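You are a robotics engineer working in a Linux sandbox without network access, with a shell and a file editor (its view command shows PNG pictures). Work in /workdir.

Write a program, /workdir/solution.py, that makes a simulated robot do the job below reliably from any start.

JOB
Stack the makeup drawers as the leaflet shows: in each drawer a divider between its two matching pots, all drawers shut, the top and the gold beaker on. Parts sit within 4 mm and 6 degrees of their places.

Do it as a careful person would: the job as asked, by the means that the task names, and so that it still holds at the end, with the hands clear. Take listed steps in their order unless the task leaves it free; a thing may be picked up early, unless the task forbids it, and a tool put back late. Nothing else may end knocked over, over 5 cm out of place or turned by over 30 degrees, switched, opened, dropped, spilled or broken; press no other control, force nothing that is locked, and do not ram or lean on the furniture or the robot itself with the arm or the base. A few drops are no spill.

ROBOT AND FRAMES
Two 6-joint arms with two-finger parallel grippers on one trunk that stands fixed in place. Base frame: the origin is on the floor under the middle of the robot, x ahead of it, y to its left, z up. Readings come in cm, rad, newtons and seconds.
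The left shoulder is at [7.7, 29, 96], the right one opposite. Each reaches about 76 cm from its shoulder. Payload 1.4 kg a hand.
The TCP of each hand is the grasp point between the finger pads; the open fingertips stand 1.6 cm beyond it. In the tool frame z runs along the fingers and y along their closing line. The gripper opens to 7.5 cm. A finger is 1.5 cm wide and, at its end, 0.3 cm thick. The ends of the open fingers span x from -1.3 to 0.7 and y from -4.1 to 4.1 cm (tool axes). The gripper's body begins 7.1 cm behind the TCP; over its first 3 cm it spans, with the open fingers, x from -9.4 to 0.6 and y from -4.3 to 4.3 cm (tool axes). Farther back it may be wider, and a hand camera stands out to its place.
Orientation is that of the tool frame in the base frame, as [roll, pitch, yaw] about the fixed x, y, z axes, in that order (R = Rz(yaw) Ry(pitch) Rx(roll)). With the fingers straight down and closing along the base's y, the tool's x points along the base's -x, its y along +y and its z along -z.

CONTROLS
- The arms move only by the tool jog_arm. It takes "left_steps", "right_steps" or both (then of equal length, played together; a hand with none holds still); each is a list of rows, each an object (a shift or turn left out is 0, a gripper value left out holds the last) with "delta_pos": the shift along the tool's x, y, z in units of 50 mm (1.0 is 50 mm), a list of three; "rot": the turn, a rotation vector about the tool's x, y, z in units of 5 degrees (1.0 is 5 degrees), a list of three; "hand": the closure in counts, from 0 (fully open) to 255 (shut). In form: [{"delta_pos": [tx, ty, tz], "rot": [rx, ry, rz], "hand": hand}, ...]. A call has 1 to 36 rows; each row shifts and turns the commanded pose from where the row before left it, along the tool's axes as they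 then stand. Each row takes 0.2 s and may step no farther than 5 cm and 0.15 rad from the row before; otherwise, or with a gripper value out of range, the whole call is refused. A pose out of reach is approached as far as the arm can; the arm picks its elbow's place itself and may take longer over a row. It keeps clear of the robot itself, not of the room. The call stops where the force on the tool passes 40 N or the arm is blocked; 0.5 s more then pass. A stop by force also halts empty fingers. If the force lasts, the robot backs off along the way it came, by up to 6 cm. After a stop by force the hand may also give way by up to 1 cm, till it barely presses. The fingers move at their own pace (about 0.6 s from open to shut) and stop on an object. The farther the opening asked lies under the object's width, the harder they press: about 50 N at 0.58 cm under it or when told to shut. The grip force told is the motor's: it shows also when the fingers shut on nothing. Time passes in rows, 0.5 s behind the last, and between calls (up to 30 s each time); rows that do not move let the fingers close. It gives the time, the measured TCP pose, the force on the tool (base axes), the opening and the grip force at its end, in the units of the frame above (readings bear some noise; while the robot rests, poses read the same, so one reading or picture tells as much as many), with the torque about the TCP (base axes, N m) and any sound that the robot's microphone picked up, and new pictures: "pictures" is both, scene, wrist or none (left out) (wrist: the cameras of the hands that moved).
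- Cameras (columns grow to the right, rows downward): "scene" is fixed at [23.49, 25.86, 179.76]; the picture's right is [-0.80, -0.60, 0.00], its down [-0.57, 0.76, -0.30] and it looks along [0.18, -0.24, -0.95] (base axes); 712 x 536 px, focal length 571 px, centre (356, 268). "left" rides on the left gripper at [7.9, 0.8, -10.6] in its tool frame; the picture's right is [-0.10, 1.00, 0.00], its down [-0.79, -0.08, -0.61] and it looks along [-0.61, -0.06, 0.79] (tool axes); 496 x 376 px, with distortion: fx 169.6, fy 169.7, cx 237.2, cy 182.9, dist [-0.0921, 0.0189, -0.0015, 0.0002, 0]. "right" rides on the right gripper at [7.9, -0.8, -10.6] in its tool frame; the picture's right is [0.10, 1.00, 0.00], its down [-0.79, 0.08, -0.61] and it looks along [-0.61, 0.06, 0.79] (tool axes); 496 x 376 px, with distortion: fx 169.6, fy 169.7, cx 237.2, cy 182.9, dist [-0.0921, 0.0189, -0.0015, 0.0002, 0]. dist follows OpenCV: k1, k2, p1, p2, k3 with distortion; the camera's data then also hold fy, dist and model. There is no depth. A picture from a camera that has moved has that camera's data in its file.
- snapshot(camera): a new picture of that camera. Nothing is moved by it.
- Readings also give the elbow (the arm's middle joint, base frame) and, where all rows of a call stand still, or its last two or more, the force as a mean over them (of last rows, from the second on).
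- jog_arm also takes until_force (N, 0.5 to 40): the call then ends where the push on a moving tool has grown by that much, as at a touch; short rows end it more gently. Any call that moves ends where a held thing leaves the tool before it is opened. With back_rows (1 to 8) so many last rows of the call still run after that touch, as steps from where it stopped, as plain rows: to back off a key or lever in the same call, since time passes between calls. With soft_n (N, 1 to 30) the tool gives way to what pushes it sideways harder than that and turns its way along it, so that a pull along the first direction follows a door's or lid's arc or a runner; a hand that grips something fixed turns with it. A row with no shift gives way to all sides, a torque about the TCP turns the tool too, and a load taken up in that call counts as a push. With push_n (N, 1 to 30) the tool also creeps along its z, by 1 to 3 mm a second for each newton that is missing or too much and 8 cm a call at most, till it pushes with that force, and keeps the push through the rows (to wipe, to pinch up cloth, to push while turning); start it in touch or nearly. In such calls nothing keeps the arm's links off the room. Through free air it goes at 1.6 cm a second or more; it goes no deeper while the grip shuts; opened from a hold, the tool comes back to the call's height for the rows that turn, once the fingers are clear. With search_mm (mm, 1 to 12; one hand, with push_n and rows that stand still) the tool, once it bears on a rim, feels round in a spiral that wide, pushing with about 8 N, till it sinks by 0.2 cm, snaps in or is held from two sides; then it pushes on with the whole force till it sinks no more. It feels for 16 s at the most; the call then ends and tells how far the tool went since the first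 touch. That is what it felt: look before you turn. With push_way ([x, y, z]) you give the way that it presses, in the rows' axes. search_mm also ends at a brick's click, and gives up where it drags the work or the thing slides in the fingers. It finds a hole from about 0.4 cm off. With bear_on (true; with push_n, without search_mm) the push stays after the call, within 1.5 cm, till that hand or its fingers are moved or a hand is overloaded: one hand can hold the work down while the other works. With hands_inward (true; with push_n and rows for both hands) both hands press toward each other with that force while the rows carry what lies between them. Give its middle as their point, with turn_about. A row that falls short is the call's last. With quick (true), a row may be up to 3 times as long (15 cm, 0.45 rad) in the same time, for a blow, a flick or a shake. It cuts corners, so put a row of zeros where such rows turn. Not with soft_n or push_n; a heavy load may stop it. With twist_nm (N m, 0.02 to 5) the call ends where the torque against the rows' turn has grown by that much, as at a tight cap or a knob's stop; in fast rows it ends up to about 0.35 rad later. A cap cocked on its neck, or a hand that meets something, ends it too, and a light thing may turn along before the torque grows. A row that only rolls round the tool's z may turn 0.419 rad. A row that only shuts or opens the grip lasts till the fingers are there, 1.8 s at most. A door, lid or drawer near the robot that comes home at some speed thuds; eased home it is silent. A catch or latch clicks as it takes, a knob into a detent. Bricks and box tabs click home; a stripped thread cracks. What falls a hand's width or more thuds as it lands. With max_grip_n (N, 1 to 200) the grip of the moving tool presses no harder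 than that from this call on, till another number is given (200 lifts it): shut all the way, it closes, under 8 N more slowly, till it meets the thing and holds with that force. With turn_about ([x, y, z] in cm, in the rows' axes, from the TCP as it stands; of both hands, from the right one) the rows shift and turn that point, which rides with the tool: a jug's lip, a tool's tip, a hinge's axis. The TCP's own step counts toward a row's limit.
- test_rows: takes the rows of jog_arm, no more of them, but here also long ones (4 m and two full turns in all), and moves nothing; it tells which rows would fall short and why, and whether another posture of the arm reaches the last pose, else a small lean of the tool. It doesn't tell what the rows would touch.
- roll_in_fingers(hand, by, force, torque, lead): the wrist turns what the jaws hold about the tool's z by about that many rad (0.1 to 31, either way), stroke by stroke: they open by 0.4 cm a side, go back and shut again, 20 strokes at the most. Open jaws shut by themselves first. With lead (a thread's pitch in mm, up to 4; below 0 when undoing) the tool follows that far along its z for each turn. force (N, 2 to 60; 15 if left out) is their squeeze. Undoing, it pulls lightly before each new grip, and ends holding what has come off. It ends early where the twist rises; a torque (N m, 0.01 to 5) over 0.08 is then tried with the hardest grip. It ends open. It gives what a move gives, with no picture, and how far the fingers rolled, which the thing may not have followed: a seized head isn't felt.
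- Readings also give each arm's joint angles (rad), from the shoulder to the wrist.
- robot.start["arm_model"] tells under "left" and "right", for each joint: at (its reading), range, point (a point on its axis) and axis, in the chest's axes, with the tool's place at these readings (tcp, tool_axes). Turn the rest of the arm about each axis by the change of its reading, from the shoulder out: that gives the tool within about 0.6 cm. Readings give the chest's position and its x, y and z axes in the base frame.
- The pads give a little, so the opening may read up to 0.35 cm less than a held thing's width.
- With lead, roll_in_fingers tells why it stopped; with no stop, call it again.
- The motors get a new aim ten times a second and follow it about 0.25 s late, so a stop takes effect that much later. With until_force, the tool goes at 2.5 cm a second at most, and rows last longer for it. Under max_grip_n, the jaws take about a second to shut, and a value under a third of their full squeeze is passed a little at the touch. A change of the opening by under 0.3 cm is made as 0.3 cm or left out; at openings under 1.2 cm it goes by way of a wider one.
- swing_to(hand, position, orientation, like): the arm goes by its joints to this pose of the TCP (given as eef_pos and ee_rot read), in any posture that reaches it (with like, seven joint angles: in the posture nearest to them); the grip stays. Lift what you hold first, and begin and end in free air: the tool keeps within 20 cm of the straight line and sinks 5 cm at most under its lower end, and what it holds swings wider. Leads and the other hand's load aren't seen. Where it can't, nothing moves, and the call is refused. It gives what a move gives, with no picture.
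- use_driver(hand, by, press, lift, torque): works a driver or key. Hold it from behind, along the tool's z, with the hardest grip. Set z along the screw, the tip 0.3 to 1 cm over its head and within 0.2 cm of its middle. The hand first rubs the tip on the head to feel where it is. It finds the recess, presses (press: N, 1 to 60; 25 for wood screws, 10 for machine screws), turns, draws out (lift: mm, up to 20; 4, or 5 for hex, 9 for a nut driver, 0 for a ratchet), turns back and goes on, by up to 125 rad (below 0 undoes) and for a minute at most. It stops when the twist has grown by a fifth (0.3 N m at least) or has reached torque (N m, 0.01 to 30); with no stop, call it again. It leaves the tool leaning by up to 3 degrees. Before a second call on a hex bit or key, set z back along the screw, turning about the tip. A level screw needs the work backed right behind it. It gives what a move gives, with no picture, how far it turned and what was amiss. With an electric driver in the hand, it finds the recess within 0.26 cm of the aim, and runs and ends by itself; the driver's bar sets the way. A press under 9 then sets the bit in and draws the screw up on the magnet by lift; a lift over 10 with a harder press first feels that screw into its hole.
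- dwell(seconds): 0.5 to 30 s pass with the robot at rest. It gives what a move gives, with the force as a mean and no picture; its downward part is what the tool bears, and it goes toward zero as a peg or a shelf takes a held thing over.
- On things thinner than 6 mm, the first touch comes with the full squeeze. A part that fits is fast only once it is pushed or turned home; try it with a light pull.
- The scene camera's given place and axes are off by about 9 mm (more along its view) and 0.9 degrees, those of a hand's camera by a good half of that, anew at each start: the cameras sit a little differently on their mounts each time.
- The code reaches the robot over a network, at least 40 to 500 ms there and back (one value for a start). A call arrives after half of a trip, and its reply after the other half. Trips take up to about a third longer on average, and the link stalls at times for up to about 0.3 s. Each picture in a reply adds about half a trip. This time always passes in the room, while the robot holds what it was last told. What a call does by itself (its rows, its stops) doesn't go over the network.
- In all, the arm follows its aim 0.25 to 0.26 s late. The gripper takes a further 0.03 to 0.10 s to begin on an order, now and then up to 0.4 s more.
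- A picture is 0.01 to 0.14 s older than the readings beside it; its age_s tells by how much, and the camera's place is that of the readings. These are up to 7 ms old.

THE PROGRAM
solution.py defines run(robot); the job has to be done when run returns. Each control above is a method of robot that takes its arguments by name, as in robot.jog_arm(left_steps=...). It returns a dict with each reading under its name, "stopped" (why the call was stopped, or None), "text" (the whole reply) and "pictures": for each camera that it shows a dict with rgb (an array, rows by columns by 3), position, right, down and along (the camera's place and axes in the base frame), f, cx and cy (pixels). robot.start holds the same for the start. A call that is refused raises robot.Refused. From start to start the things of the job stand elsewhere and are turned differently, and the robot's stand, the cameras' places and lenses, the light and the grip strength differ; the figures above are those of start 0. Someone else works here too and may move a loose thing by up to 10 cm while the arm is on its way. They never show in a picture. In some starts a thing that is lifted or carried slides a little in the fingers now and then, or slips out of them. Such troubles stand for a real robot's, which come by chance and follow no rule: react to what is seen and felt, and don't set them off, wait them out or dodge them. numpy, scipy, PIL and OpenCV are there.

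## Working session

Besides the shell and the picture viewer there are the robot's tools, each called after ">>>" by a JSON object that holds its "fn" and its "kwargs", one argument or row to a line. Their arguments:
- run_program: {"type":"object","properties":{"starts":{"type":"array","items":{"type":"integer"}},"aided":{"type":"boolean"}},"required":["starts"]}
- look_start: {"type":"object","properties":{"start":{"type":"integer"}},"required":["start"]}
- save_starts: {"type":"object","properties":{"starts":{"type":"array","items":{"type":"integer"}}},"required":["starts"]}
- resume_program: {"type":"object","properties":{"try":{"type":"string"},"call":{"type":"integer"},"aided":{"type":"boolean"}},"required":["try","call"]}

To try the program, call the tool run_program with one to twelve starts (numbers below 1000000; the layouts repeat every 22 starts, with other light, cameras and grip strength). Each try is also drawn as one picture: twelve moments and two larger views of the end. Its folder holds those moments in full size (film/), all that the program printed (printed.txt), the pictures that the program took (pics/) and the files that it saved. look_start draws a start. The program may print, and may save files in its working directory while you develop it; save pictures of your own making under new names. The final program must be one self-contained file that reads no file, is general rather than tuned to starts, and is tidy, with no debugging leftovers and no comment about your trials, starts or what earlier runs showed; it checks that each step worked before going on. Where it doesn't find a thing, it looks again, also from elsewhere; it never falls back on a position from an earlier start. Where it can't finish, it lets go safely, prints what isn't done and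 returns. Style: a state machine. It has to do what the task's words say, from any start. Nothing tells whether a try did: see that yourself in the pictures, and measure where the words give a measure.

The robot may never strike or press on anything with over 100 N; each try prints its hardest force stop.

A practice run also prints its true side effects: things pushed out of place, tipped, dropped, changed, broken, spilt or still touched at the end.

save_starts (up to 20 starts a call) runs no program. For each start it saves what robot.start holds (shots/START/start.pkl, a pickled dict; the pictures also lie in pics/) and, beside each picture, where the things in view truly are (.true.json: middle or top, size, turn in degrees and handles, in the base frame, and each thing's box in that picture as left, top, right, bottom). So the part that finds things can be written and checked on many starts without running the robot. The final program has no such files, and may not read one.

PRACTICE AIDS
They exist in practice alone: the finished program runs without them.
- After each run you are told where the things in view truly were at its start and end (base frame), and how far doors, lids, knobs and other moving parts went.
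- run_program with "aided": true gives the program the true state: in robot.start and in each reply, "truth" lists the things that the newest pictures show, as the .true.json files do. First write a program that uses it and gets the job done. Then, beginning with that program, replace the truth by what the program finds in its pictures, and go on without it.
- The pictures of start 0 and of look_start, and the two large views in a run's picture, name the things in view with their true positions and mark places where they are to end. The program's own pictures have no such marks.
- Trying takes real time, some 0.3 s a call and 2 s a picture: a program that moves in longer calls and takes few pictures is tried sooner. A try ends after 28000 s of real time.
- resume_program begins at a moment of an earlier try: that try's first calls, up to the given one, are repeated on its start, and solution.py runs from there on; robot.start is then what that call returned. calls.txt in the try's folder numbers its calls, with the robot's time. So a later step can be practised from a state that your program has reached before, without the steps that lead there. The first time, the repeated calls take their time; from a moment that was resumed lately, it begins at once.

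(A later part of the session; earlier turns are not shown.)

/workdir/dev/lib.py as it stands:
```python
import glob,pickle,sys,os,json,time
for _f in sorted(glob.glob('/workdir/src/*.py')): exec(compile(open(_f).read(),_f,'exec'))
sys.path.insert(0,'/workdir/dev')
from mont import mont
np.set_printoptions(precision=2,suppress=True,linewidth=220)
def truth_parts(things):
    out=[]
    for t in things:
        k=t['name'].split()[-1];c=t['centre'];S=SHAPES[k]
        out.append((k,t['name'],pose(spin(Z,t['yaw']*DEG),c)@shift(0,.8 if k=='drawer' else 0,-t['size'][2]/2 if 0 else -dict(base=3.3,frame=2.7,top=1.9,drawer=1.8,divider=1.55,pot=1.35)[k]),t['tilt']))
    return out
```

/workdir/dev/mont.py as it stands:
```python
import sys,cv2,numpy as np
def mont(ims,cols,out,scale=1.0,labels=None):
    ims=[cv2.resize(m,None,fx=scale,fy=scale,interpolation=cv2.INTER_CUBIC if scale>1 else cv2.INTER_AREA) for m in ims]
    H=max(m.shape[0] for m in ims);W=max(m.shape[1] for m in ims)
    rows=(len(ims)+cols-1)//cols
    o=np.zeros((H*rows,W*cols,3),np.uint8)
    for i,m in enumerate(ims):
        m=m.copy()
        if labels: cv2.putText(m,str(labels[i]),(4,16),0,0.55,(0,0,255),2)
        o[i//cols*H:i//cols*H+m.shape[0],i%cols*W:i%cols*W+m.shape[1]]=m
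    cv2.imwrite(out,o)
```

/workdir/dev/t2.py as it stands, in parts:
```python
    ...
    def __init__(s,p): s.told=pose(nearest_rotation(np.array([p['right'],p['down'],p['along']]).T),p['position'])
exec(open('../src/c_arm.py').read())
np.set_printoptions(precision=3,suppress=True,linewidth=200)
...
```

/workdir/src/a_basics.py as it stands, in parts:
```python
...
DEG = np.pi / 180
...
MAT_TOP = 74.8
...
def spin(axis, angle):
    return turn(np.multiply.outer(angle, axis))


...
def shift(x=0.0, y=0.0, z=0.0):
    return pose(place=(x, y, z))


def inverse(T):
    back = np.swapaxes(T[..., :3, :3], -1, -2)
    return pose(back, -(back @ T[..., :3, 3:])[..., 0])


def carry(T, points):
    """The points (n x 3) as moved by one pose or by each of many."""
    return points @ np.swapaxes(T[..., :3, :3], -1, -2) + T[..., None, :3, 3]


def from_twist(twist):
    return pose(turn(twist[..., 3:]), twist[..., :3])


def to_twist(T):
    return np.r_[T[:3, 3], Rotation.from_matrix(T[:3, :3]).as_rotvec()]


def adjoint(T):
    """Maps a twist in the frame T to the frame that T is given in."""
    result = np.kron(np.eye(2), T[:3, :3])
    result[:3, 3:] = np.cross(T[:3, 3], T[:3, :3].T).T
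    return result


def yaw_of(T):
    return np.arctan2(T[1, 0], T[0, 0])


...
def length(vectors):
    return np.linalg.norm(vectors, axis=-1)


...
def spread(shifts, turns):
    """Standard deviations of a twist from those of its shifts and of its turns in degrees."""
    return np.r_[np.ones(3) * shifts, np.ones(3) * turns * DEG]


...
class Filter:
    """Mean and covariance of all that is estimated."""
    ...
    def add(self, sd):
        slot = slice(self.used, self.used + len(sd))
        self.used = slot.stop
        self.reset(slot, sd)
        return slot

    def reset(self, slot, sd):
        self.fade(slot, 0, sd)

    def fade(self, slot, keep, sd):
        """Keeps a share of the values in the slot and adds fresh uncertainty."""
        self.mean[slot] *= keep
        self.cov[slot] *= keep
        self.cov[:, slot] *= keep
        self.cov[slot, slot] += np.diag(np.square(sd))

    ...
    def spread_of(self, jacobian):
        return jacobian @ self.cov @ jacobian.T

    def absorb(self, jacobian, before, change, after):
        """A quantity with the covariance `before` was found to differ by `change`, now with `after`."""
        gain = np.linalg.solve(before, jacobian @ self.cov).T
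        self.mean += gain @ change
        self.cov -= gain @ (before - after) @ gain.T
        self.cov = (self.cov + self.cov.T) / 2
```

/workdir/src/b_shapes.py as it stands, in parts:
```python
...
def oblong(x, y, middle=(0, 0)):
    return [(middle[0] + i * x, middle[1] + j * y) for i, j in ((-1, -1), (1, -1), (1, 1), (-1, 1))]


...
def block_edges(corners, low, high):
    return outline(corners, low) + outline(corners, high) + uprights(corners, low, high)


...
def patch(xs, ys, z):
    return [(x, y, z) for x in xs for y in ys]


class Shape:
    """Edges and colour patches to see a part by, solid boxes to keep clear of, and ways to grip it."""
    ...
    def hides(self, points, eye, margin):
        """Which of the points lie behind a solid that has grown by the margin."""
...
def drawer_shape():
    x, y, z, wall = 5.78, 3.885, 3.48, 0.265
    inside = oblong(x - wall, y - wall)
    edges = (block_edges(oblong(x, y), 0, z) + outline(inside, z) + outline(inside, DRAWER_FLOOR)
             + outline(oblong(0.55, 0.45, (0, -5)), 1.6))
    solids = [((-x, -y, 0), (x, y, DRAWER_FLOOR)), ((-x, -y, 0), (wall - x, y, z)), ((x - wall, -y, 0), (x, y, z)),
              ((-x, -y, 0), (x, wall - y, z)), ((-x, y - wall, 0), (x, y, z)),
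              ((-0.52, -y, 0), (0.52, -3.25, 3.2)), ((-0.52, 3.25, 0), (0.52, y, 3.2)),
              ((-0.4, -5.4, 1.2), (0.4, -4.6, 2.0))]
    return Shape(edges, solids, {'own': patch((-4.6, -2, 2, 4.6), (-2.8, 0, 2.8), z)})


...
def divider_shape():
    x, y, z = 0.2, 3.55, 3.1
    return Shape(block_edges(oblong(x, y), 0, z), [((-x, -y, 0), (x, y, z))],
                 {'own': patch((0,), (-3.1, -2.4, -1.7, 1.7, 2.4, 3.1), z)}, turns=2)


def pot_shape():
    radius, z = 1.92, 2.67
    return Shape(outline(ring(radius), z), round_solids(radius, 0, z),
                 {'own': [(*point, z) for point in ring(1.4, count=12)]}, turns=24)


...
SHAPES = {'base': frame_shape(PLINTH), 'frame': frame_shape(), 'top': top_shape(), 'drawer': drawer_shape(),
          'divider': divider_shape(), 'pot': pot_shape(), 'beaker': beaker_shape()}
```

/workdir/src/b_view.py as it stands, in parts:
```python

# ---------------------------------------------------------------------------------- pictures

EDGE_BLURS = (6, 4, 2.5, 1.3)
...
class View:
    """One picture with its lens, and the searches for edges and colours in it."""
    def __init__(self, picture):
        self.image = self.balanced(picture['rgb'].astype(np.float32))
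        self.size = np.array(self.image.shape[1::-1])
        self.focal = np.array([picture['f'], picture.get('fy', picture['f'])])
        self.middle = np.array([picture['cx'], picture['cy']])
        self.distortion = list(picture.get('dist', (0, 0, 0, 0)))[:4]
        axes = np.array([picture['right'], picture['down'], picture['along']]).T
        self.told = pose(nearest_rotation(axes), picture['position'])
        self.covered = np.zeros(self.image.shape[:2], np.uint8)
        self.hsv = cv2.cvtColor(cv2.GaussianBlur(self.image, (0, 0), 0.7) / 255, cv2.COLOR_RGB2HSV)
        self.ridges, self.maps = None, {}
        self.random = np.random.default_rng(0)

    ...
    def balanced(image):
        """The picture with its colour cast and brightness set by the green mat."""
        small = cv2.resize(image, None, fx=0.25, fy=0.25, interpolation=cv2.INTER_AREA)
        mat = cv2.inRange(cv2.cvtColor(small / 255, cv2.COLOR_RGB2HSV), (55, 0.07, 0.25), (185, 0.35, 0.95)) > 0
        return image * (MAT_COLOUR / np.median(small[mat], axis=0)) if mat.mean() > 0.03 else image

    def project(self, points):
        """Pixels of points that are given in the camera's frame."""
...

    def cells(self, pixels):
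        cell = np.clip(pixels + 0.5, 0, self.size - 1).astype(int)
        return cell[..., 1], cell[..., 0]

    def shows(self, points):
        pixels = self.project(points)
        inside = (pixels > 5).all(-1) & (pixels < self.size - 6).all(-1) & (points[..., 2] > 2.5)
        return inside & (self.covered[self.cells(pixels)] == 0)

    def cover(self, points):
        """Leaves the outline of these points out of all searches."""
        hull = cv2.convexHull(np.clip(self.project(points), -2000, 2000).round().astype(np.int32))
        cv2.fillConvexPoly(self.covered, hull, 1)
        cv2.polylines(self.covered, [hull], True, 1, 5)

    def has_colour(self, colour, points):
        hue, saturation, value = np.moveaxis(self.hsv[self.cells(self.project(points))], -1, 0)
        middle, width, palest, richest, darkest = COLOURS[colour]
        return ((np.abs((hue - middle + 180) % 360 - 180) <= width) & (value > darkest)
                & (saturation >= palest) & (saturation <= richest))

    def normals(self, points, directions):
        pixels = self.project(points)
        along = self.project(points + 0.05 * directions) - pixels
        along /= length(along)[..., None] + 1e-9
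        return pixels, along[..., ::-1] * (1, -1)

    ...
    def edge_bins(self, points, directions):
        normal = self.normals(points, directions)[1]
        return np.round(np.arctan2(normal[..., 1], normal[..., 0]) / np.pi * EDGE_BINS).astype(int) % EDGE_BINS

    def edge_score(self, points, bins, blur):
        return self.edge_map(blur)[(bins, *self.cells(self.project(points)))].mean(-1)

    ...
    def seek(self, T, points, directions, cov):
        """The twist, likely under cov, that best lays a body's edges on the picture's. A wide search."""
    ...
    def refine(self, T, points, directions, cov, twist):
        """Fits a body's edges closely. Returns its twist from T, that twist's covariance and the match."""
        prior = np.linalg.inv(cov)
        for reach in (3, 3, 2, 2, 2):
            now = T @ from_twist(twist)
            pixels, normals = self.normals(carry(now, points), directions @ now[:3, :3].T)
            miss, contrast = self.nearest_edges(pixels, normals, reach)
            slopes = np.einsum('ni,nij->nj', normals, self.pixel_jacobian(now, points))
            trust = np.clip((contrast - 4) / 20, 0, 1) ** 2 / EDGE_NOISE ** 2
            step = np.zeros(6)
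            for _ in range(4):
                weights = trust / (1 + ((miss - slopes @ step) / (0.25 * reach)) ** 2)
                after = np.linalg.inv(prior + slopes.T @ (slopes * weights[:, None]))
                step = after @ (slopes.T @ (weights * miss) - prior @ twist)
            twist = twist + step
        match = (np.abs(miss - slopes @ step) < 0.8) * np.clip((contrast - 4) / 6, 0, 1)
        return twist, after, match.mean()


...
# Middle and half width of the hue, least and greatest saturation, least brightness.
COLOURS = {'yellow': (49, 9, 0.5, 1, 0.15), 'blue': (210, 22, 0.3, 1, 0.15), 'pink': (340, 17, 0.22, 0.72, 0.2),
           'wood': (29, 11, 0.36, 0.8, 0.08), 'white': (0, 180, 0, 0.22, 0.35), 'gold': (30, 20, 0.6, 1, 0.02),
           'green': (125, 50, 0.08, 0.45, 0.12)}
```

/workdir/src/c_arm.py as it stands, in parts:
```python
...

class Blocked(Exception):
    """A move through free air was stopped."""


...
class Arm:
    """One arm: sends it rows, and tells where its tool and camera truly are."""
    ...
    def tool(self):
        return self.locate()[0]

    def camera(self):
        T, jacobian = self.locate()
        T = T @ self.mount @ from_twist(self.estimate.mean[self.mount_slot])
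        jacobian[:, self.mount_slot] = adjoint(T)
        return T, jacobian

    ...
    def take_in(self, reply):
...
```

```bash
cd /workdir
python - <<'E'
p='src/b_view.py';s=open(p).read()
s=s.replace("mat.mean() > 0.03","mat.mean() > 0.008")
s=s[:s.index("COLOURS = {")]+"""COLOURS = {'yellow': (52, 13, 0.35, 1, 0.15), 'blue': (210, 20, 0.25, 1, 0.15), 'pink': (335, 19, 0.18, 0.65, 0.25),
           'wood': (32, 7, 0.345, 0.7, 0.1), 'white': (0, 180, 0, 0.17, 0.42), 'gold': (32, 18, 0.58, 1, 0.02),
           'green': (115, 35, 0.08, 0.3, 0.2)}

"""
s=s.replace("""        self.ridges, self.maps = None, {}""","""        self.ridges, self.maps, self.masks = None, {}, {}""")
a=s.index("    def has_colour");b=s.index("    def normals")
s=s[:a]+"""    def colour_mask(self, colour):
        if colour not in self.masks:
            hue, saturation, value = np.moveaxis(self.hsv, -1, 0)
            middle, width, palest, richest, darkest = COLOURS[colour]
            self.masks[colour] = ((np.abs((hue - middle + 180) % 360 - 180) <= width) & (value > darkest)
                                  & (saturation >= palest) & (saturation <= richest)).astype(np.uint8)
        return self.masks[colour]

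    def has_colour(self, colour, points):
        return self.colour_mask(colour)[self.cells(self.project(points))] > 0

"""+s[b:]
s=s.replace("""    def cells(self, pixels):""","""    def rays(self, pixels):
        lens = np.array([[self.focal[0], 0, self.middle[0]], [0, self.focal[1], self.middle[1]], [0, 0, 1]])
        flat = cv2.undistortPoints(np.float64(pixels).reshape(-1, 1, 2), lens, np.float64(self.distortion))
        return np.c_[flat[:, 0], np.ones(len(flat))]

    def cells(self, pixels):""")
open(p,'w').write(s)
E
cat > src/d_world.py <<'E'

# ---------------------------------------------------------------------------------- what is where

DRAWER_COLOURS = ('yellow', 'blue', 'pink')
TABLE_GRID = np.stack(np.meshgrid(np.arange(12, 80, 0.5), np.arange(-66, 66, 0.5), MAT_TOP), -1).reshape(-1, 3)
MODEL_ERROR = np.diag(spread(0.015, 0.1) ** 2)


class Part:
    """A part of the job. Its pose is kept relative to its holder: an arm, the tower's base or the room."""

    def __init__(self, kind, colour, estimate):
        self.kind, self.colour, self.shape, self.estimate = kind, colour, SHAPES[kind], estimate
        self.slot = estimate.add(np.zeros(6))
        self.holder = self.rest = None

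    def __str__(self):
        return f'{self.colour} {self.kind}'

    @property
    def found(self):
        return self.rest is not None

    @property
    def relative(self):
        return self.rest @ from_twist(self.estimate.mean[self.slot])

    @property
    def pose(self):
        return self.locate()[0]

    def locate(self):
        T, jacobian = self.holder.locate() if self.holder else (np.eye(4), np.zeros((6, len(self.estimate.mean))))
        T = T @ self.relative
        jacobian[:, self.slot] = adjoint(T)
        return T, jacobian

    def put(self, T, sd, holder=None):
        self.holder, self.rest = holder, inverse(holder.locate()[0]) @ T if holder else T
        self.estimate.reset(self.slot, sd)

    def doubt(self, sd):
        self.estimate.fade(self.slot, 1, sd)


class World:
    """The parts, and how pictures improve what is known of them and of the cameras."""

    def __init__(self, robot):
        self.robot, self.estimate = robot, Filter()
        self.arms = [Arm(robot, side, self.estimate) for side in ('left', 'right')]
        self.scene_slot = self.estimate.add(spread((0.9, 0.9, 1.5), 0.9))
        self.scene_told = View(robot.start['pictures']['scene']).told
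        self.mat_rays = None
        kinds = [('base', 'wood'), ('top', 'wood'), ('frame', 'wood'), ('frame', 'wood')]
        kinds += [('drawer', colour) for colour in DRAWER_COLOURS] + [('beaker', 'gold')]
        kinds += [('pot', colour) for colour in DRAWER_COLOURS * 2] + [('divider', 'white')] * 3
        self.parts = [Part(kind, colour, self.estimate) for kind, colour in kinds]
        self.base = self.parts[0]

    def known(self):
        return [part for part in self.parts if part.found]

    def scene_camera(self):
        T = self.scene_told @ from_twist(self.estimate.mean[self.scene_slot])
        return T, self.estimate.jacobian(self.scene_slot, adjoint(T))

    # The mat

    def find_mat(self, view):
        green = cv2.morphologyEx(view.colour_mask('green'), cv2.MORPH_OPEN, np.ones((5, 5)))
        table = np.zeros_like(green)
        table[view.cells(view.project(carry(inverse(view.told), TABLE_GRID)))] = 1
        green &= cv2.dilate(table, np.ones((9, 9)))
        _, labels, stats, _ = cv2.connectedComponentsWithStats(green)
        pieces = [i for i in range(1, len(stats)) if stats[i, 4] > 0.05 * stats[1:, 4].max()]
        if pieces:
            self.mat_rays = view.rays(cv2.convexHull(cv2.findNonZero(np.isin(labels, pieces).astype(np.uint8))))

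    def on_mat(self, shape, T, margin):
        """Whether the whole foot of a shape stands on the mat, for one pose or for each of many."""
        eye = self.scene_camera()[0]
        rays = self.mat_rays @ eye[:3, :3].T
        rim = eye[:2, 3] + rays[:, :2] * (MAT_TOP - eye[2, 3]) / rays[:, 2:]
        middle, size, angle = cv2.minAreaRect(rim.astype(np.float32))
        mat = pose(spin(Z, angle * DEG), (*middle, 0))
        corners = np.array([(*corner, 0) for corner in oblong(*shape.high[:2])])
        return (np.abs(carry(inverse(mat) @ T, corners)[..., :2]) < np.array(size) / 2 - margin).all((-1, -2))

    def lay(self, part, T, sd, turn_sd):
        """Notes a part as standing near T: level if it is all on the mat, else perhaps over the mat's edge."""
        level = self.on_mat(part.shape, T, 0.3)
        foot = MAT_TOP + 0.4 * (part.kind == 'divider') - 0.3 * (not level)
        height, tilt = (0.04, 0.25) if level else (0.3, 4)
        part.put(pose(spin(Z, yaw_of(T)), (*T[:2, 3], foot)), spread((sd, sd, height), np.r_[tilt, tilt, turn_sd]))

    # Following parts by their edges

    def in_sight(self, view, eye, part, T, points):
        """Which of a part's points a camera can see, if the part stands at T."""
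        seen = view.shows(carry(inverse(eye) @ T, points))
        seen &= ~part.shape.hides(points, (inverse(T) @ eye)[:3, 3], -0.02)
        for other in self.known():
            if other is not part and seen.any():
                back = inverse(other.pose)
                if length((back @ T)[:3, 3]) < 24:
                    seen[seen] = ~other.shape.hides(carry(back @ T, points[seen]), (back @ eye)[:3, 3], 0.03)
        return seen

    def colour_share(self, view, eye, part, T):
        """How much of the part shows the colour that it should have."""
        shares = [1.0]
        for colour, points in part.shape.patches.items():
            points = points[self.in_sight(view, eye, part, T, points + 0.05 * Z)]
            if len(points) > 1:
                colour = part.colour if colour == 'own' else colour
                shares.append(view.has_colour(colour, carry(inverse(eye) @ T, points)).mean())
        return min(shares)

    def relation(self, camera, part):
        """The part's pose in the camera's frame, with the Jacobian and covariance of its twist."""
        (eye, eye_jacobian), (T, jacobian) = camera(), part.locate()
        jacobian = adjoint(inverse(T)) @ (jacobian - eye_jacobian)
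        return inverse(eye) @ T, jacobian, self.estimate.spread_of(jacobian) + MODEL_ERROR

    def fit(self, view, eye, part, T, cov):
        """Looks for the part near the pose T. Returns its twist from there, the covariance and a merit."""
        shape, relative = part.shape, inverse(eye) @ T
        seen = self.in_sight(view, eye, part, T, shape.points)
        if seen.sum() < FEWEST_POINTS:
            return None
        twist = view.seek(relative, shape.points[seen], shape.directions[seen], cov)
        if length(twist) > 0.2:
            seen = self.in_sight(view, eye, part, T @ from_twist(twist), shape.points)
        if seen.sum() < FEWEST_POINTS:
            return None
        points, directions = shape.points[seen], shape.directions[seen]
        twist, after = view.refine(relative, points, directions, cov, twist)
        relative = relative @ from_twist(twist)
        points, directions = carry(relative, points), directions @ relative[:3, :3].T
        merit = view.edge_score(points, view.edge_bins(points, directions), EDGE_BLURS[-1])
        return twist, after, merit * min(1, 0.2 + self.colour_share(view, eye, part, eye @ relative))

    def follow(self, view, camera, part):
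        """Improves the estimates by one part in one picture. Returns how well it matched, None if not in sight."""
        _, jacobian, cov = self.relation(camera, part)
        result = self.fit(view, camera()[0], part, part.pose, cov)
        if result is None:
            return None
        twist, after, merit = result
        if merit > GOOD_MATCH:
            self.estimate.absorb(jacobian, cov, twist, after)
        return merit

    def align(self, view, camera):
        """Roughly corrects a camera's pose by all standing parts at once."""
        eye = camera()[0]
        sight = [(part, self.in_sight(view, eye, part, part.pose, part.shape.points)) for part in self.known()
                 if not isinstance(part.holder, Arm) and length(part.pose[:3, 3] - eye[:3, 3]) < 48]
        if sum(seen.sum() for _, seen in sight) < 100:
            return
        anchor = max(sight, key=lambda pair: pair[1].sum())[0]
        relative, jacobian, cov = self.relation(camera, anchor)
        if np.trace(cov[:3, :3]) < 0.45 ** 2:
            return
        moves = [(inverse(anchor.pose) @ part.pose, part.shape, seen) for part, seen in sight]
        points = np.vstack([carry(T, shape.points[seen]) for T, shape, seen in moves])
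        directions = np.vstack([shape.directions[seen] @ T[:3, :3].T for T, shape, seen in moves])
        twist = view.seek(relative, points, directions, cov)
        after = np.linalg.inv(np.linalg.inv(cov) + np.diag(spread(0.25, 0.8) ** -2))
        self.estimate.absorb(jacobian, cov, twist, after)

    # Finding parts anywhere on the table

    def guesses(self, view, eye, part):
        """The few poses on the table at which the picture looks most like the part."""
        shape, to_eye = part.shape, inverse(eye)
        tops = carry(to_eye, TABLE_GRID + shape.patches['own'][0, 2] * Z)
        coloured = (view.shows(tops) & view.has_colour(part.colour, tops)).reshape(264, -1).astype(np.float32)
        near = cv2.blur(coloured, (5, 5)).ravel() > (0.1 if part.kind == 'divider' else 0.4)
        places = TABLE_GRID[near & (length(tops) < 0.22 * view.focal[0] + 15)]
        for other in self.known():
            if other is not part and not isinstance(other.holder, Arm):
                places = places[(np.abs(carry(inverse(other.pose), places)[:, :2]) > other.shape.high[:2] + 0.8).any(1)]
        yaws = np.arange(0, 360 / shape.turns, 7.5 if shape.turns < 24 else 360) * DEG
        poses = pose(spin(Z, yaws)[:, None], places + 0.4 * Z * (part.kind == 'divider')).reshape(-1, 4, 4)
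        share = view.has_colour(part.colour, carry(to_eye @ poses, shape.patches['own'])).mean(-1)
        poses = poses[np.argsort(-share)[:min(12000, (share > 0.6).sum())]]
        upper = np.flatnonzero(shape.points[:, 2] >= shape.patches['own'][0, 2] - 0.01)
        upper = upper[::len(upper) // 70 + 1]
        points = carry(to_eye @ poses, shape.points[upper])
        bins = view.edge_bins(points, shape.directions[upper] @ np.swapaxes((to_eye @ poses)[:, :3, :3], 1, 2))
        poses = poses[np.argsort(-view.edge_score(points, bins, 2.5))]
        best = []
        while len(poses) and len(best) < 8:
            best.append(poses[0])
            poses = poses[(length(poses[:, :3, 3] - poses[0, :3, 3]) > 2) | (poses[:, :3, 0] @ poses[0, :3, 0] < 0.8)]
        return best

    def search(self, view, camera, part):
        """Searches the whole picture for a part that isn't where it was thought to be."""
        eye, results = camera()[0], []
        part.holder = part.rest = None
        for T in self.guesses(view, eye, part):
            tilt = 1 if self.on_mat(part.shape, T, 0.3) else 4
            cov = np.diag(spread((0.35, 0.35, 0.6), np.r_[tilt, tilt, 4]) ** 2)
            result = self.fit(view, eye, part, T, cov)
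            if result:
                results.append((result[2], T @ from_twist(result[0])))
        self.found_log = sorted(results, key=lambda result: -result[0])
        merit, T = max(results, key=lambda result: result[0], default=(0, None))
        if merit > SURE_MATCH:
            self.lay(part, T, 2.5, 10)
            relative, jacobian, cov = self.relation(camera, part)
            seen = self.in_sight(view, eye, part, T, part.shape.points)
            twist = to_twist(inverse(part.pose) @ T)
            self.estimate.absorb(jacobian, cov, *view.refine(relative, part.shape.points[seen],
                                                             part.shape.directions[seen], cov, twist))
        return part.found


FEWEST_POINTS = 16
GOOD_MATCH = 0.15
SURE_MATCH = 0.2

E
python - <<'E'
p='/workdir/src/b_view.py';s=open(p).read()
s=s.replace("""        match = (np.abs(miss - slopes @ step) < 0.8) * np.clip((contrast - 4) / 6, 0, 1)
        return twist, after, match.mean()
""","        return twist, after\n").replace("Returns its twist from T, that twist's covariance and the match.","Returns its twist from T and that twist's covariance.")
open(p,'w').write(s)
E
cat > dev/t4.py <<'E'
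from lib import *
def check(w,tp,rel=True):
    out=[]
    for p in w.parts:
        if p.kind=='beaker': continue
        c=[T for k,n,T,t in tp if k==p.kind]
        if not p.found or not c: out.append(None);continue
        T=min(c,key=lambda T:length(T[:3,3]-p.pose[:3,3]));per=2*np.pi/p.shape.turns
        out.append(np.r_[p.pose[:2,3]-T[:2,3],0 if p.kind=='pot' else ((yaw_of(p.pose)-yaw_of(T)+per/2)%per-per/2)/DEG])
    return out
if __name__=='__main__':
  for st in range(110,121):
    L=pickle.load(open(f'../runs/008_start{st}/log.pkl','rb'));r=dict(L)['scene'];tp=truth_parts(r['truth'])
    class R: start=L[0][1]
    w=World(R);v=View(r['pictures']['scene']);w.find_mat(v);t0=time.time();ms=[]
    for p in w.parts:
        w.search(v,w.scene_camera,p);ms.append([m for m,_ in w.found_log[:2]]+[0,0])
    e=check(w,tp);e.insert(7,np.zeros(3));med=np.median([a for a in e if a is not None],0)
    print(st,round(time.time()-t0),' '.join(f"{p.kind[:2]}{m[0]*100:.0f}/{m[1]*100:.0f}"+('-' if a is None else '' if p.kind=='beaker' or length((a-med)*[1,1,.15])<.7 else '!'+str((a-med).round(1))) for p,m,a in zip(w.parts,ms,e)))
E
cd dev; python t4.py
```

```text
110 4 ba56/45 to55/55 fr58/58 fr57/56 dr61/61 dr61/61 dr60/60 be63/48 po67/65 po69/68 po68/66 po65/0 po68/0 po66/0 di35/32![19.1  4.5 84.8] di34/29![ 22.1   2.  -24.8] di22/16![-35.6  -3.1  89.7]
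111 5 ba51/51 to48/48 fr46/31 fr36/24![  -2.7    8.5 -180.3] dr52/51 dr52/51![ -0.   -0.2 178.9] dr49/48![  -0.1    0.  -180. ] be55/17 po17/14- po17/15- po19/18- po17/14- po17/16- po19/18- di60/59![  8.7 -20.9   0.1] di52/35![22.7 27.6 37.9] di52/27![23.8 27.  36.4]
112 4 ba59/59 to51/42 fr57/53 fr56/47 dr67/66 dr61/61 dr65/64 be55/0 po66/60 po69/68 po68/66 po60/0 po68/0 po66/0 di16/16- di29/16![-33.5 -13.2 -89.8] di37/29![23.  12.2 85.6]
113 4 ba53/50 to48/48 fr55/54 fr52/52 dr58/57 dr59/59 dr0/0- be52/0 po62/61 po69/68 po70/69 po60/0 po68/0 po69/20 di36/28![-23.2 -50.6 -39.7] di57/50 di59/57![-39.2  -8.9  88.9]
114 4 ba65/58 to51/44 fr56/56 fr56/56 dr55/55 dr61/60 dr55/54 be64/6 po67/63 po70/61 po68/66 po63/0 po61/0 po66/0 di54/29![-34.3  -3.9 -83. ] di59/53![-20.7  13.2 -89.5] di37/34![22.1  6.7 86.1]
115 4 ba57/57 to51/43 fr54/54 fr52/47 dr58/57 dr58/57 dr49/49 be55/0 po65/60 po70/65 po69/67 po60/0 po65/0 po67/0 di71/33![-21.   -0.8  89.4] di70/31![-21.   -0.1  89.5] di56/54
116 4 ba58/57 to51/51 fr56/52 fr52/50![  0.5   0.1 178.9] dr63/62![   0.2   -0.1 -179.8] dr56/56![   0.2   -0.1 -179.9] dr52/52![   0.2   -0.  -179.7] be55/0 po63/63 po65/64 po66/65 po63/4 po64/0 po65/0 di57/56 di28/15![-34.3 -18.4  89. ] di48/39![-37.8  55.9  38.2]
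117 4 ba56/55 to60/52 fr60/52 fr45/41 dr64/64 dr65/64 dr66/66 be64/0 po67/66 po74/67 po71/71 po66/0 po67/0 po71/0 di71/65![-20.8   1.5  88.3] di64/60![-20.7   6.1  89.9] di37/34![25.5  0.6 80.8]
118 4 ba54/53 to50/45 fr57/52 fr52/48 dr59/58 dr56/56 dr59/58 be49/17 po59/58 po64/62 po66/63 po58/5 po61/0 po63/0 di50/34![ 6.8  5.3 23.1] di80/79![-36.9 -21.2 -90. ] di36/27![22.6 29.5  1.2]
119 4 ba9/5- to49/41 fr50/47 fr21/21 dr53/53 dr37/37![ -0.1   0.  180. ] dr53/51![  0.   -0.  180.1] be16/15 po14/8- po27/17![ 5.7 41.8  0.2] po0/0- po15/9- po17/0- po0/0- di71/63![-33.9  24.6 -89.3] di63/54![-33.9  19.5 -89.6] di55/45![-37.4  19.9 -81.8]
120 4 ba56/56 to54/45 fr58/58 fr55/53 dr61/61 dr63/63 dr53/52 be58/0 po68/65 po71/69 po68/68 po65/0 po69/0 po68/0 di16/16- di16/16- di16/16-
```

```bash
cd /workdir/dev; python -c "
from lib import *
ims=[]
for st in (110,114,116):
    L=pickle.load(open(f'../runs/008_start{st}/log.pkl','rb'))
    for i in (-3,-1): ims.append(L[i][1]['pictures']['right']['rgb'][20:280,70:420,::-1])
mont(ims,3,'../tmp/a.png',1.9)
"
```

```text
(no output)
```

View /workdir/tmp/a.png

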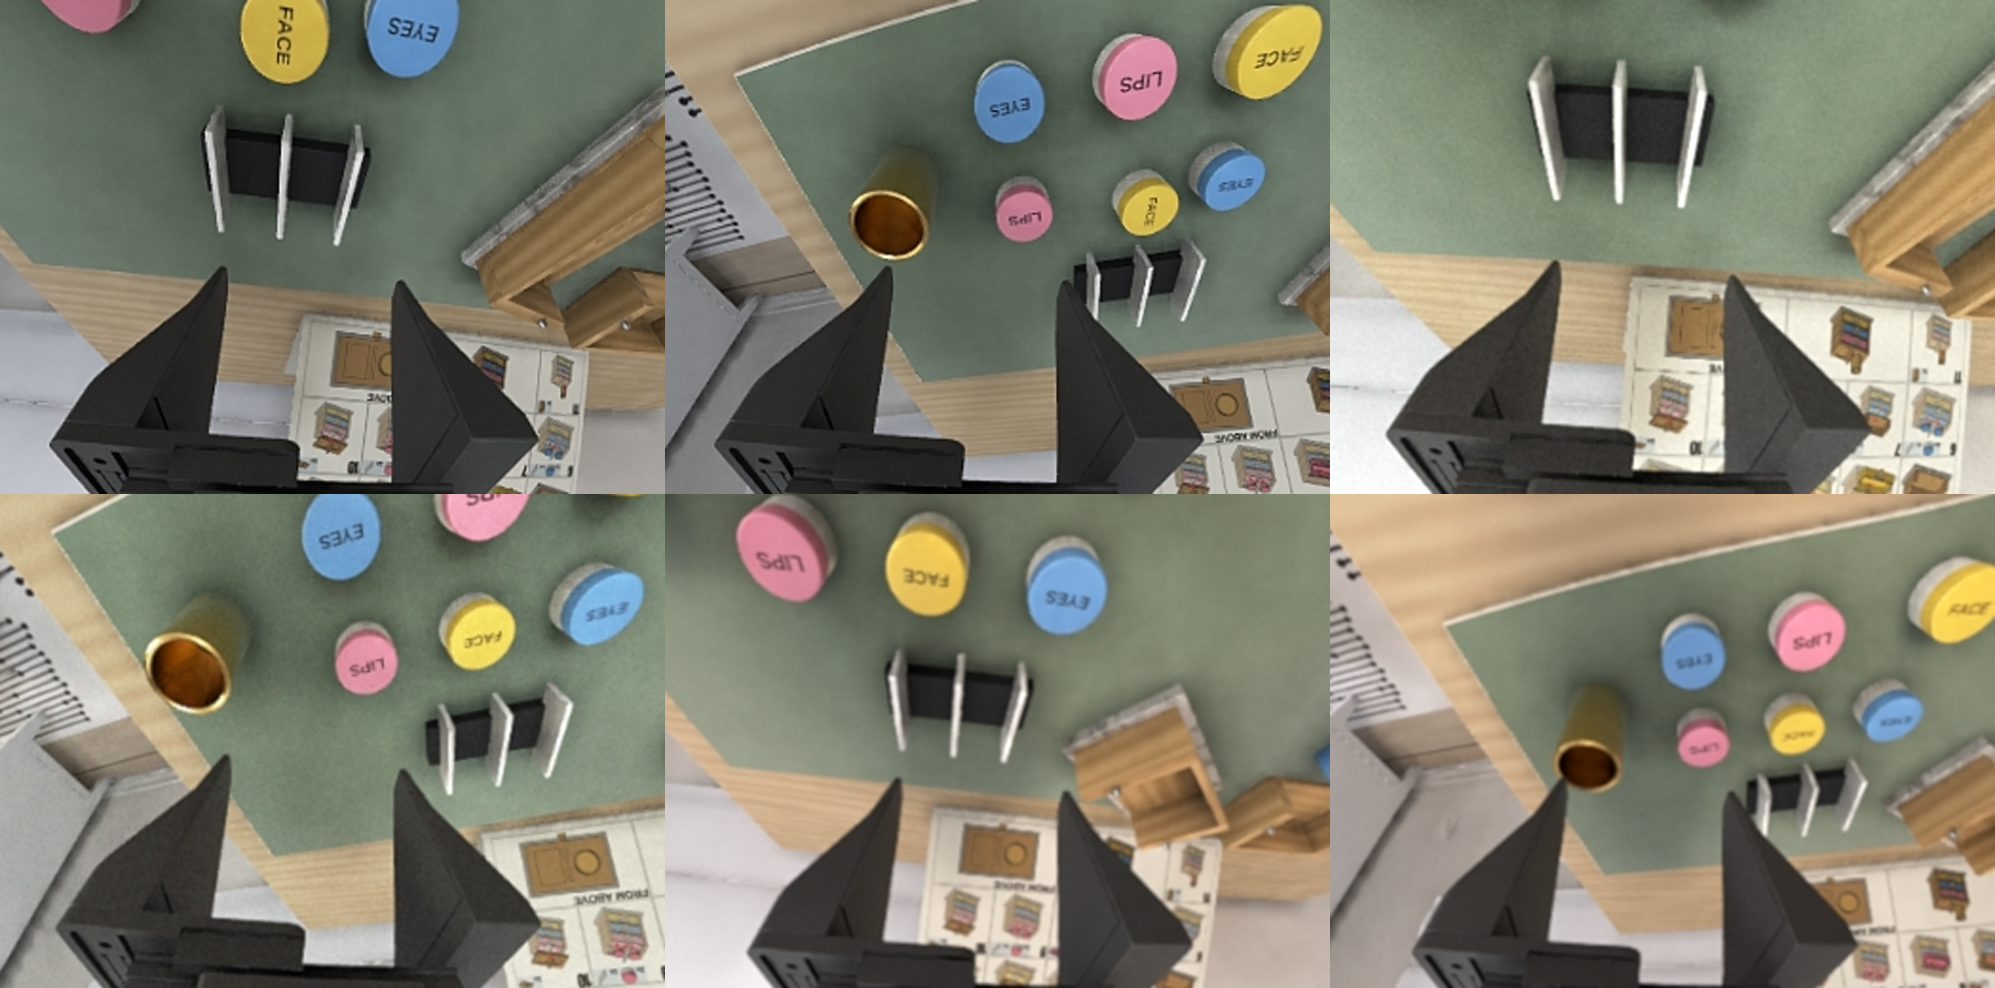

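```bash
cd /workdir; python - <<'E'
p='src/b_shapes.py';s=open(p).read()
s=s.replace("""    return Shape(edges, solids, {'own': patch((-4.6, -2, 2, 4.6), (-2.8, 0, 2.8), z)})""","""    return Shape(edges, solids, {'own': patch((-4.6, -2, 2, 4.6), (-2.8, 0, 2.8), z),
                                 'brass': patch((-0.25, 0, 0.25), (-5.2, -4.9), 2.0)})""")
s=s.replace("def pot_shape():","""def rack_shape():
    x, y, z = 5.2, 2.0, 1.0
    return Shape(block_edges(oblong(x, y), 0, z), [((-x, -y, 0), (x, y, z))],
                 {'own': patch((-2.6, -1.4, 1.4, 2.6), (-1.3, 0, 1.3), z),
                  'green': patch((-6.5, -2, 2, 6.5), (-4.5, 4.5), 0)}, turns=2)


def pot_shape():""")
s=s.replace("'divider': divider_shape(), 'pot'","'rack': rack_shape(), 'divider': divider_shape(), 'pot'")
open(p,'w').write(s)
p='src/b_view.py';s=open(p).read()
s=s.replace("""           'green': (115, 35, 0.08, 0.3, 0.2)}""","""           'green': (115, 35, 0.08, 0.3, 0.2), 'brass': (42, 20, 0.33, 1, 0.1), 'black': (0, 180, 0, 0.5, -0.3)}""")
s=s.replace("(value > darkest)","(value * np.sign(darkest) > darkest)")
open(p,'w').write(s)
p='src/c_arm.py';s=open(p).read()
s=s.replace('''class Blocked(''','''# One finger as rings of corners from its tip back, with its pad in the plane y = 0.
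FINGER = np.array([[(front, 0, z), (min(front, 0.55), thick, z), (back, 0.2, z), (back, 0, z)]
                   for z, front, back, thick in ((1.65, 0.4, -0.75, 0.2), (-1.35, 0.75, -3.1, 0.55),
                                                 (-5.1, 0.9, -5.6, 2.2))])


def fingers(points, opening):
    """Points of one finger, placed on both fingers of the tool."""
    return np.stack([(points + Y * opening / 2) * (1, side, 1) for side in (-1, 1)])


class Blocked(''')
open(p,'w').write(s)
p='src/d_world.py';s=open(p).read()
s=s.replace("[('beaker', 'gold')]","[('beaker', 'gold'), ('rack', 'black')]")
s=s.replace("        self.base = self.parts[0]\n","        self.base, self.rack = self.parts[0], self.parts[kinds.index(('rack', 'black'))]\n")
s=s.replace("""                shares.append(view.has_colour(colour, carry(inverse(eye) @ T, points)).mean())""","""                shares.append(1.5 * view.has_colour(colour, carry(inverse(eye) @ T, points)).mean())""")
s=s.replace("""        shape, to_eye = part.shape, inverse(eye)
        tops""","""        shape, to_eye = part.shape, inverse(eye)
        if part.kind == 'divider':
            slots = [self.rack.pose @ shift(x, 0, 0.4) for x in (-4, 0, 4) if self.rack.found]
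            return [T for T in slots if all(length(other.pose[:3, 3] - T[:3, 3]) > 1.5
                                            for other in self.known() if other.kind == 'divider')]
        tops""")
s=s.replace("> (0.1 if part.kind == 'divider' else 0.4)","> 0.4").replace("places + 0.4 * Z * (part.kind == 'divider')","places")
s=s.replace("""    # Finding parts anywhere on the table
""","""    def hand_view(self, arm, reply):
        \"\"\"The picture of an arm's camera, with the gripper left out.\"\"\"
        view = View(reply['pictures'][arm.side])
        to_eye = inverse(arm.camera()[0]) @ arm.tool
        for piece in (FINGER[:2], FINGER[1:]):
            for finger in fingers(piece.reshape(-1, 3), arm.opening):
                view.cover(carry(to_eye, finger))
        view.cover(carry(to_eye, np.array([(x, y, z) for x, y in oblong(3.2, 6.2, (-2.2, 0)) for z in (-5.4, -16)])))
        return view

    def find_fingers(self, arm, reply):
        \"\"\"Measures where the camera sits on the gripper by the outline of the open fingers.\"\"\"
        view = View(reply['pictures'][arm.side])
        share = np.linspace(0.03, 0.97, 14)[:, None, None]
        starts, ends = FINGER[[0, 0, 1, 1], [1, 3, 1, 3]], FINGER[[1, 1, 2, 2], [1, 3, 1, 3]]
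        points = fingers((starts + (ends - starts) * share).reshape(-1, 3), arm.opening).reshape(-1, 3)
        directions = fingers(np.tile(ends - starts, (len(share), 1)), 0).reshape(-1, 3)
        directions /= length(directions)[:, None]
        (eye, eye_jacobian), (tool, jacobian) = arm.camera(), arm.locate()
        jacobian = adjoint(inverse(tool)) @ (jacobian - eye_jacobian)
        cov, relative = self.estimate.spread_of(jacobian) + np.diag(spread(0.04, 0.01) ** 2), inverse(eye) @ tool
        twist, after = view.refine(relative, points, directions, cov, view.seek(relative, points, directions, cov))
        self.estimate.absorb(jacobian, cov, twist, after)
        return view, points, directions

    def observe(self, view, camera):
        \"\"\"Follows all parts that a picture shows, the nearest first. Returns how well each matched.\"\"\"
        self.align(view, camera)
        eye = camera()[0][:3, 3]
        near = sorted(self.known(), key=lambda part: length(part.pose[:3, 3] - eye) - part.shape.high[0])
        return {part: self.follow(view, camera, part) for part in near if length(part.pose[:3, 3] - eye) < 36}

    # Finding parts anywhere on the table
""")
open(p,'w').write(s)
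E
cat >> dev/lib.py <<'E'
def draw(w,view,eye,z=2,parts=None):
    im=cv2.resize(np.clip(view.image,0,255).astype(np.uint8)[...,::-1],None,fx=z,fy=z,interpolation=cv2.INTER_CUBIC)
    c=cv2.resize(view.covered,None,fx=z,fy=z,interpolation=0);im[cv2.morphologyEx(c,cv2.MORPH_GRADIENT,np.ones((2,2)))>0]=(255,0,255)
    for p in parts or w.known():
        s=w.in_sight(view,eye,p,p.pose,p.shape.points)
        for u in view.project(carry(inverse(eye)@p.pose,p.shape.points[s])): cv2.circle(im,tuple(np.round((u+.5)*z-.5).astype(int).tolist()),1,(0,0,255) if isinstance(p.holder,Arm) else (0,255,0),-1)
    return im
def rigid(A,B):
    a,b=A.mean(0),B.mean(0);H=(A-a)[:,:2].T@(B-b)[:,:2];th=np.arctan2(H[0,1]-H[1,0],H[0,0]+H[1,1]);R=spin(Z,th);return pose(R,b-R@a)
def versus(w,tp):
    P=[p for p in w.known() if any(k==p.kind for k,*_ in tp)];Ts=[min([T for k,n,T,t in tp if k==p.kind],key=lambda T:length(T[:3,3]-p.pose[:3,3])) for p in P]
    G=rigid(np.array([p.pose[:3,3] for p in P]),np.array([T[:3,3] for T in Ts]));out={}
    for p,T in zip(P,Ts):
        M=G@p.pose;per=2*np.pi/p.shape.turns;out[p]=np.r_[M[:3,3]-T[:3,3],0 if p.kind=='pot' else ((yaw_of(M)-yaw_of(T)+per/2)%per-per/2)/DEG]
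    return out
E
cat > dev/t5.py <<'E'
from lib import *
ims=[]
for st in map(int,sys.argv[1:]):
    L=pickle.load(open(f'../runs/008_start{st}/log.pkl','rb'));r=dict(L)['scene'];tp=truth_parts(r['truth'])
    class R: start=L[0][1]
    w=World(R);A={a.side:a for a in w.arms};v=View(r['pictures']['scene']);w.find_mat(v);t0=time.time()
    for p in w.parts: w.search(v,w.scene_camera,p)
    print(st,'missing',[str(p) for p in w.parts if not p.found])
    for h,r in L[1:3]:
        a=A[h];a.take_in(r);v,P,D=w.find_fingers(a,r);print('  mount',w.estimate.mean[a.mount_slot][:3],np.sqrt(np.diag(w.estimate.cov)[a.mount_slot][:3]))
        im=cv2.resize(v.image.clip(0,255).astype(np.uint8)[...,::-1],None,fx=3,fy=3,interpolation=cv2.INTER_CUBIC)
        for u in v.project(carry(inverse(a.camera()[0])@a.tool,P)): cv2.circle(im,tuple(np.round((u+.5)*3-.5).astype(int).tolist()),1,(0,255,0),-1)
        ims.append(im[420:900,240:1200])
    for h,r in L[4:]:
        a=A[h];a.take_in(r);v=w.hand_view(a,r);t0=time.time();c0=a.camera()[0];m=w.observe(v,a.camera);d=to_twist(inverse(c0)@a.camera()[0])
        print('  ',h[0],f'{time.time()-t0:.1f}s {length(d[:3]):.2f} {length(d[3:])/DEG:.1f}',' '.join(f'{p.kind[:2]}{x*100:.0f}' for p,x in m.items() if x is not None))
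    e=versus(w,tp);print('  ',' '.join(f'{p.kind[:2]}{length(x[:2])*10:.0f}/{x[2]*10:.0f}/{x[3]:.0f}' for p,x in e.items()))
mont(ims[:4],2,'../tmp/a.png')
E
cd dev; python t5.py 110 111 116
```

```text
110 missing ['white divider', 'white divider', 'white divider']
  mount [0.07 0.24 0.82] [0.11 0.07 0.07]
  mount [0.3  0.25 0.3 ] [0.11 0.07 0.07]
   l 0.4s 0.76 3.0 dr57 ra-1 dr60 fr67 dr54
   l 0.3s 0.30 0.5 fr61 dr47 ba45 fr45
   l 0.3s 0.41 0.6 dr63 ra2 fr50 dr68 dr49 to62
   l 0.3s 0.17 0.1 dr58 dr58 fr53 to48 ba55
   l 0.2s 0.30 1.0 
   r 0.4s 0.66 2.5 po70 po58 po69 be64 po58 po59 po67
   r 0.3s 0.44 0.6 po59 po67 po68 ba56
   r 0.2s 0.21 0.6 ba55
   r 0.3s 0.08 0.3 po63 po66 be63 po67 po64 po65 po64
   ba0/-0/0 to0/-0/0 fr2/1/-0 fr1/-0/0 dr0/-0/0 dr1/-0/0 dr0/-0/0 po0/-0/0 po0/0/0 po0/0/0 po0/0/0 po0/0/0 po0/0/0
111 missing ['black rack', 'yellow pot', 'blue pot', 'pink pot', 'yellow pot', 'blue pot', 'pink pot', 'white divider', 'white divider', 'white divider']
  mount [ 0.39 -0.07  0.41] [0.1  0.07 0.07]
  mount [-0.54  0.37  0.66] [0.11 0.07 0.07]
   l 0.4s 0.15 3.8 dr59 dr62 dr54
   l 0.3s 0.32 0.1 dr12 dr60 fr8 fr45
   l 0.3s 0.61 1.5 dr45 dr67 dr52 fr5 to66
   l 0.2s 0.33 0.4 dr59 dr62 fr9 fr57 to54
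   l 0.2s 0.30 0.8 
   r 0.3s 0.23 2.1 be58
   r 0.2s 0.14 0.9 ba53
   r 0.2s 0.52 0.9 ba45
   r 0.2s 0.08 0.2 be54
   ba15/1/-2 to17/-0/-1 fr16/1/-2 fr76/1/178 dr13/-1/-1 dr12/1/178 dr9/-1/-1
116 missing ['black rack', 'white divider', 'white divider', 'white divider']
  mount [-0.31  0.21 -0.27] [0.1  0.08 0.07]
  mount [ 0.04 -0.43 -0.34] [0.1  0.07 0.07]
   l 0.4s 0.84 5.3 dr63 fr53 dr64 dr52
   l 0.3s 0.61 0.5 fr54 dr57 fr49
   l 0.3s 0.21 0.7 dr70 fr47 dr70 dr55 to73
   l 0.2s 0.20 0.4 dr59 dr60 fr57 to51
   l 0.2s 0.36 0.9 
   r 0.4s 0.70 4.0 po62 po50 po67 be47 po52 po48 po52
   r 0.3s 0.14 0.3 po60 po60 po65 ba47
   r 0.2s 0.36 0.3 ba45
   r 0.2s 0.04 0.2 po49 po60 be42 po67 po58 po57 po61
   ba1/-1/-0 to1/-0/1 fr0/-0/0 fr2/2/179 dr0/-0/0 dr0/-1/0 dr1/-0/0 po0/0/0 po0/0/0 po0/0/0 po0/0/0 po0/-0/0 po0/0/0
```

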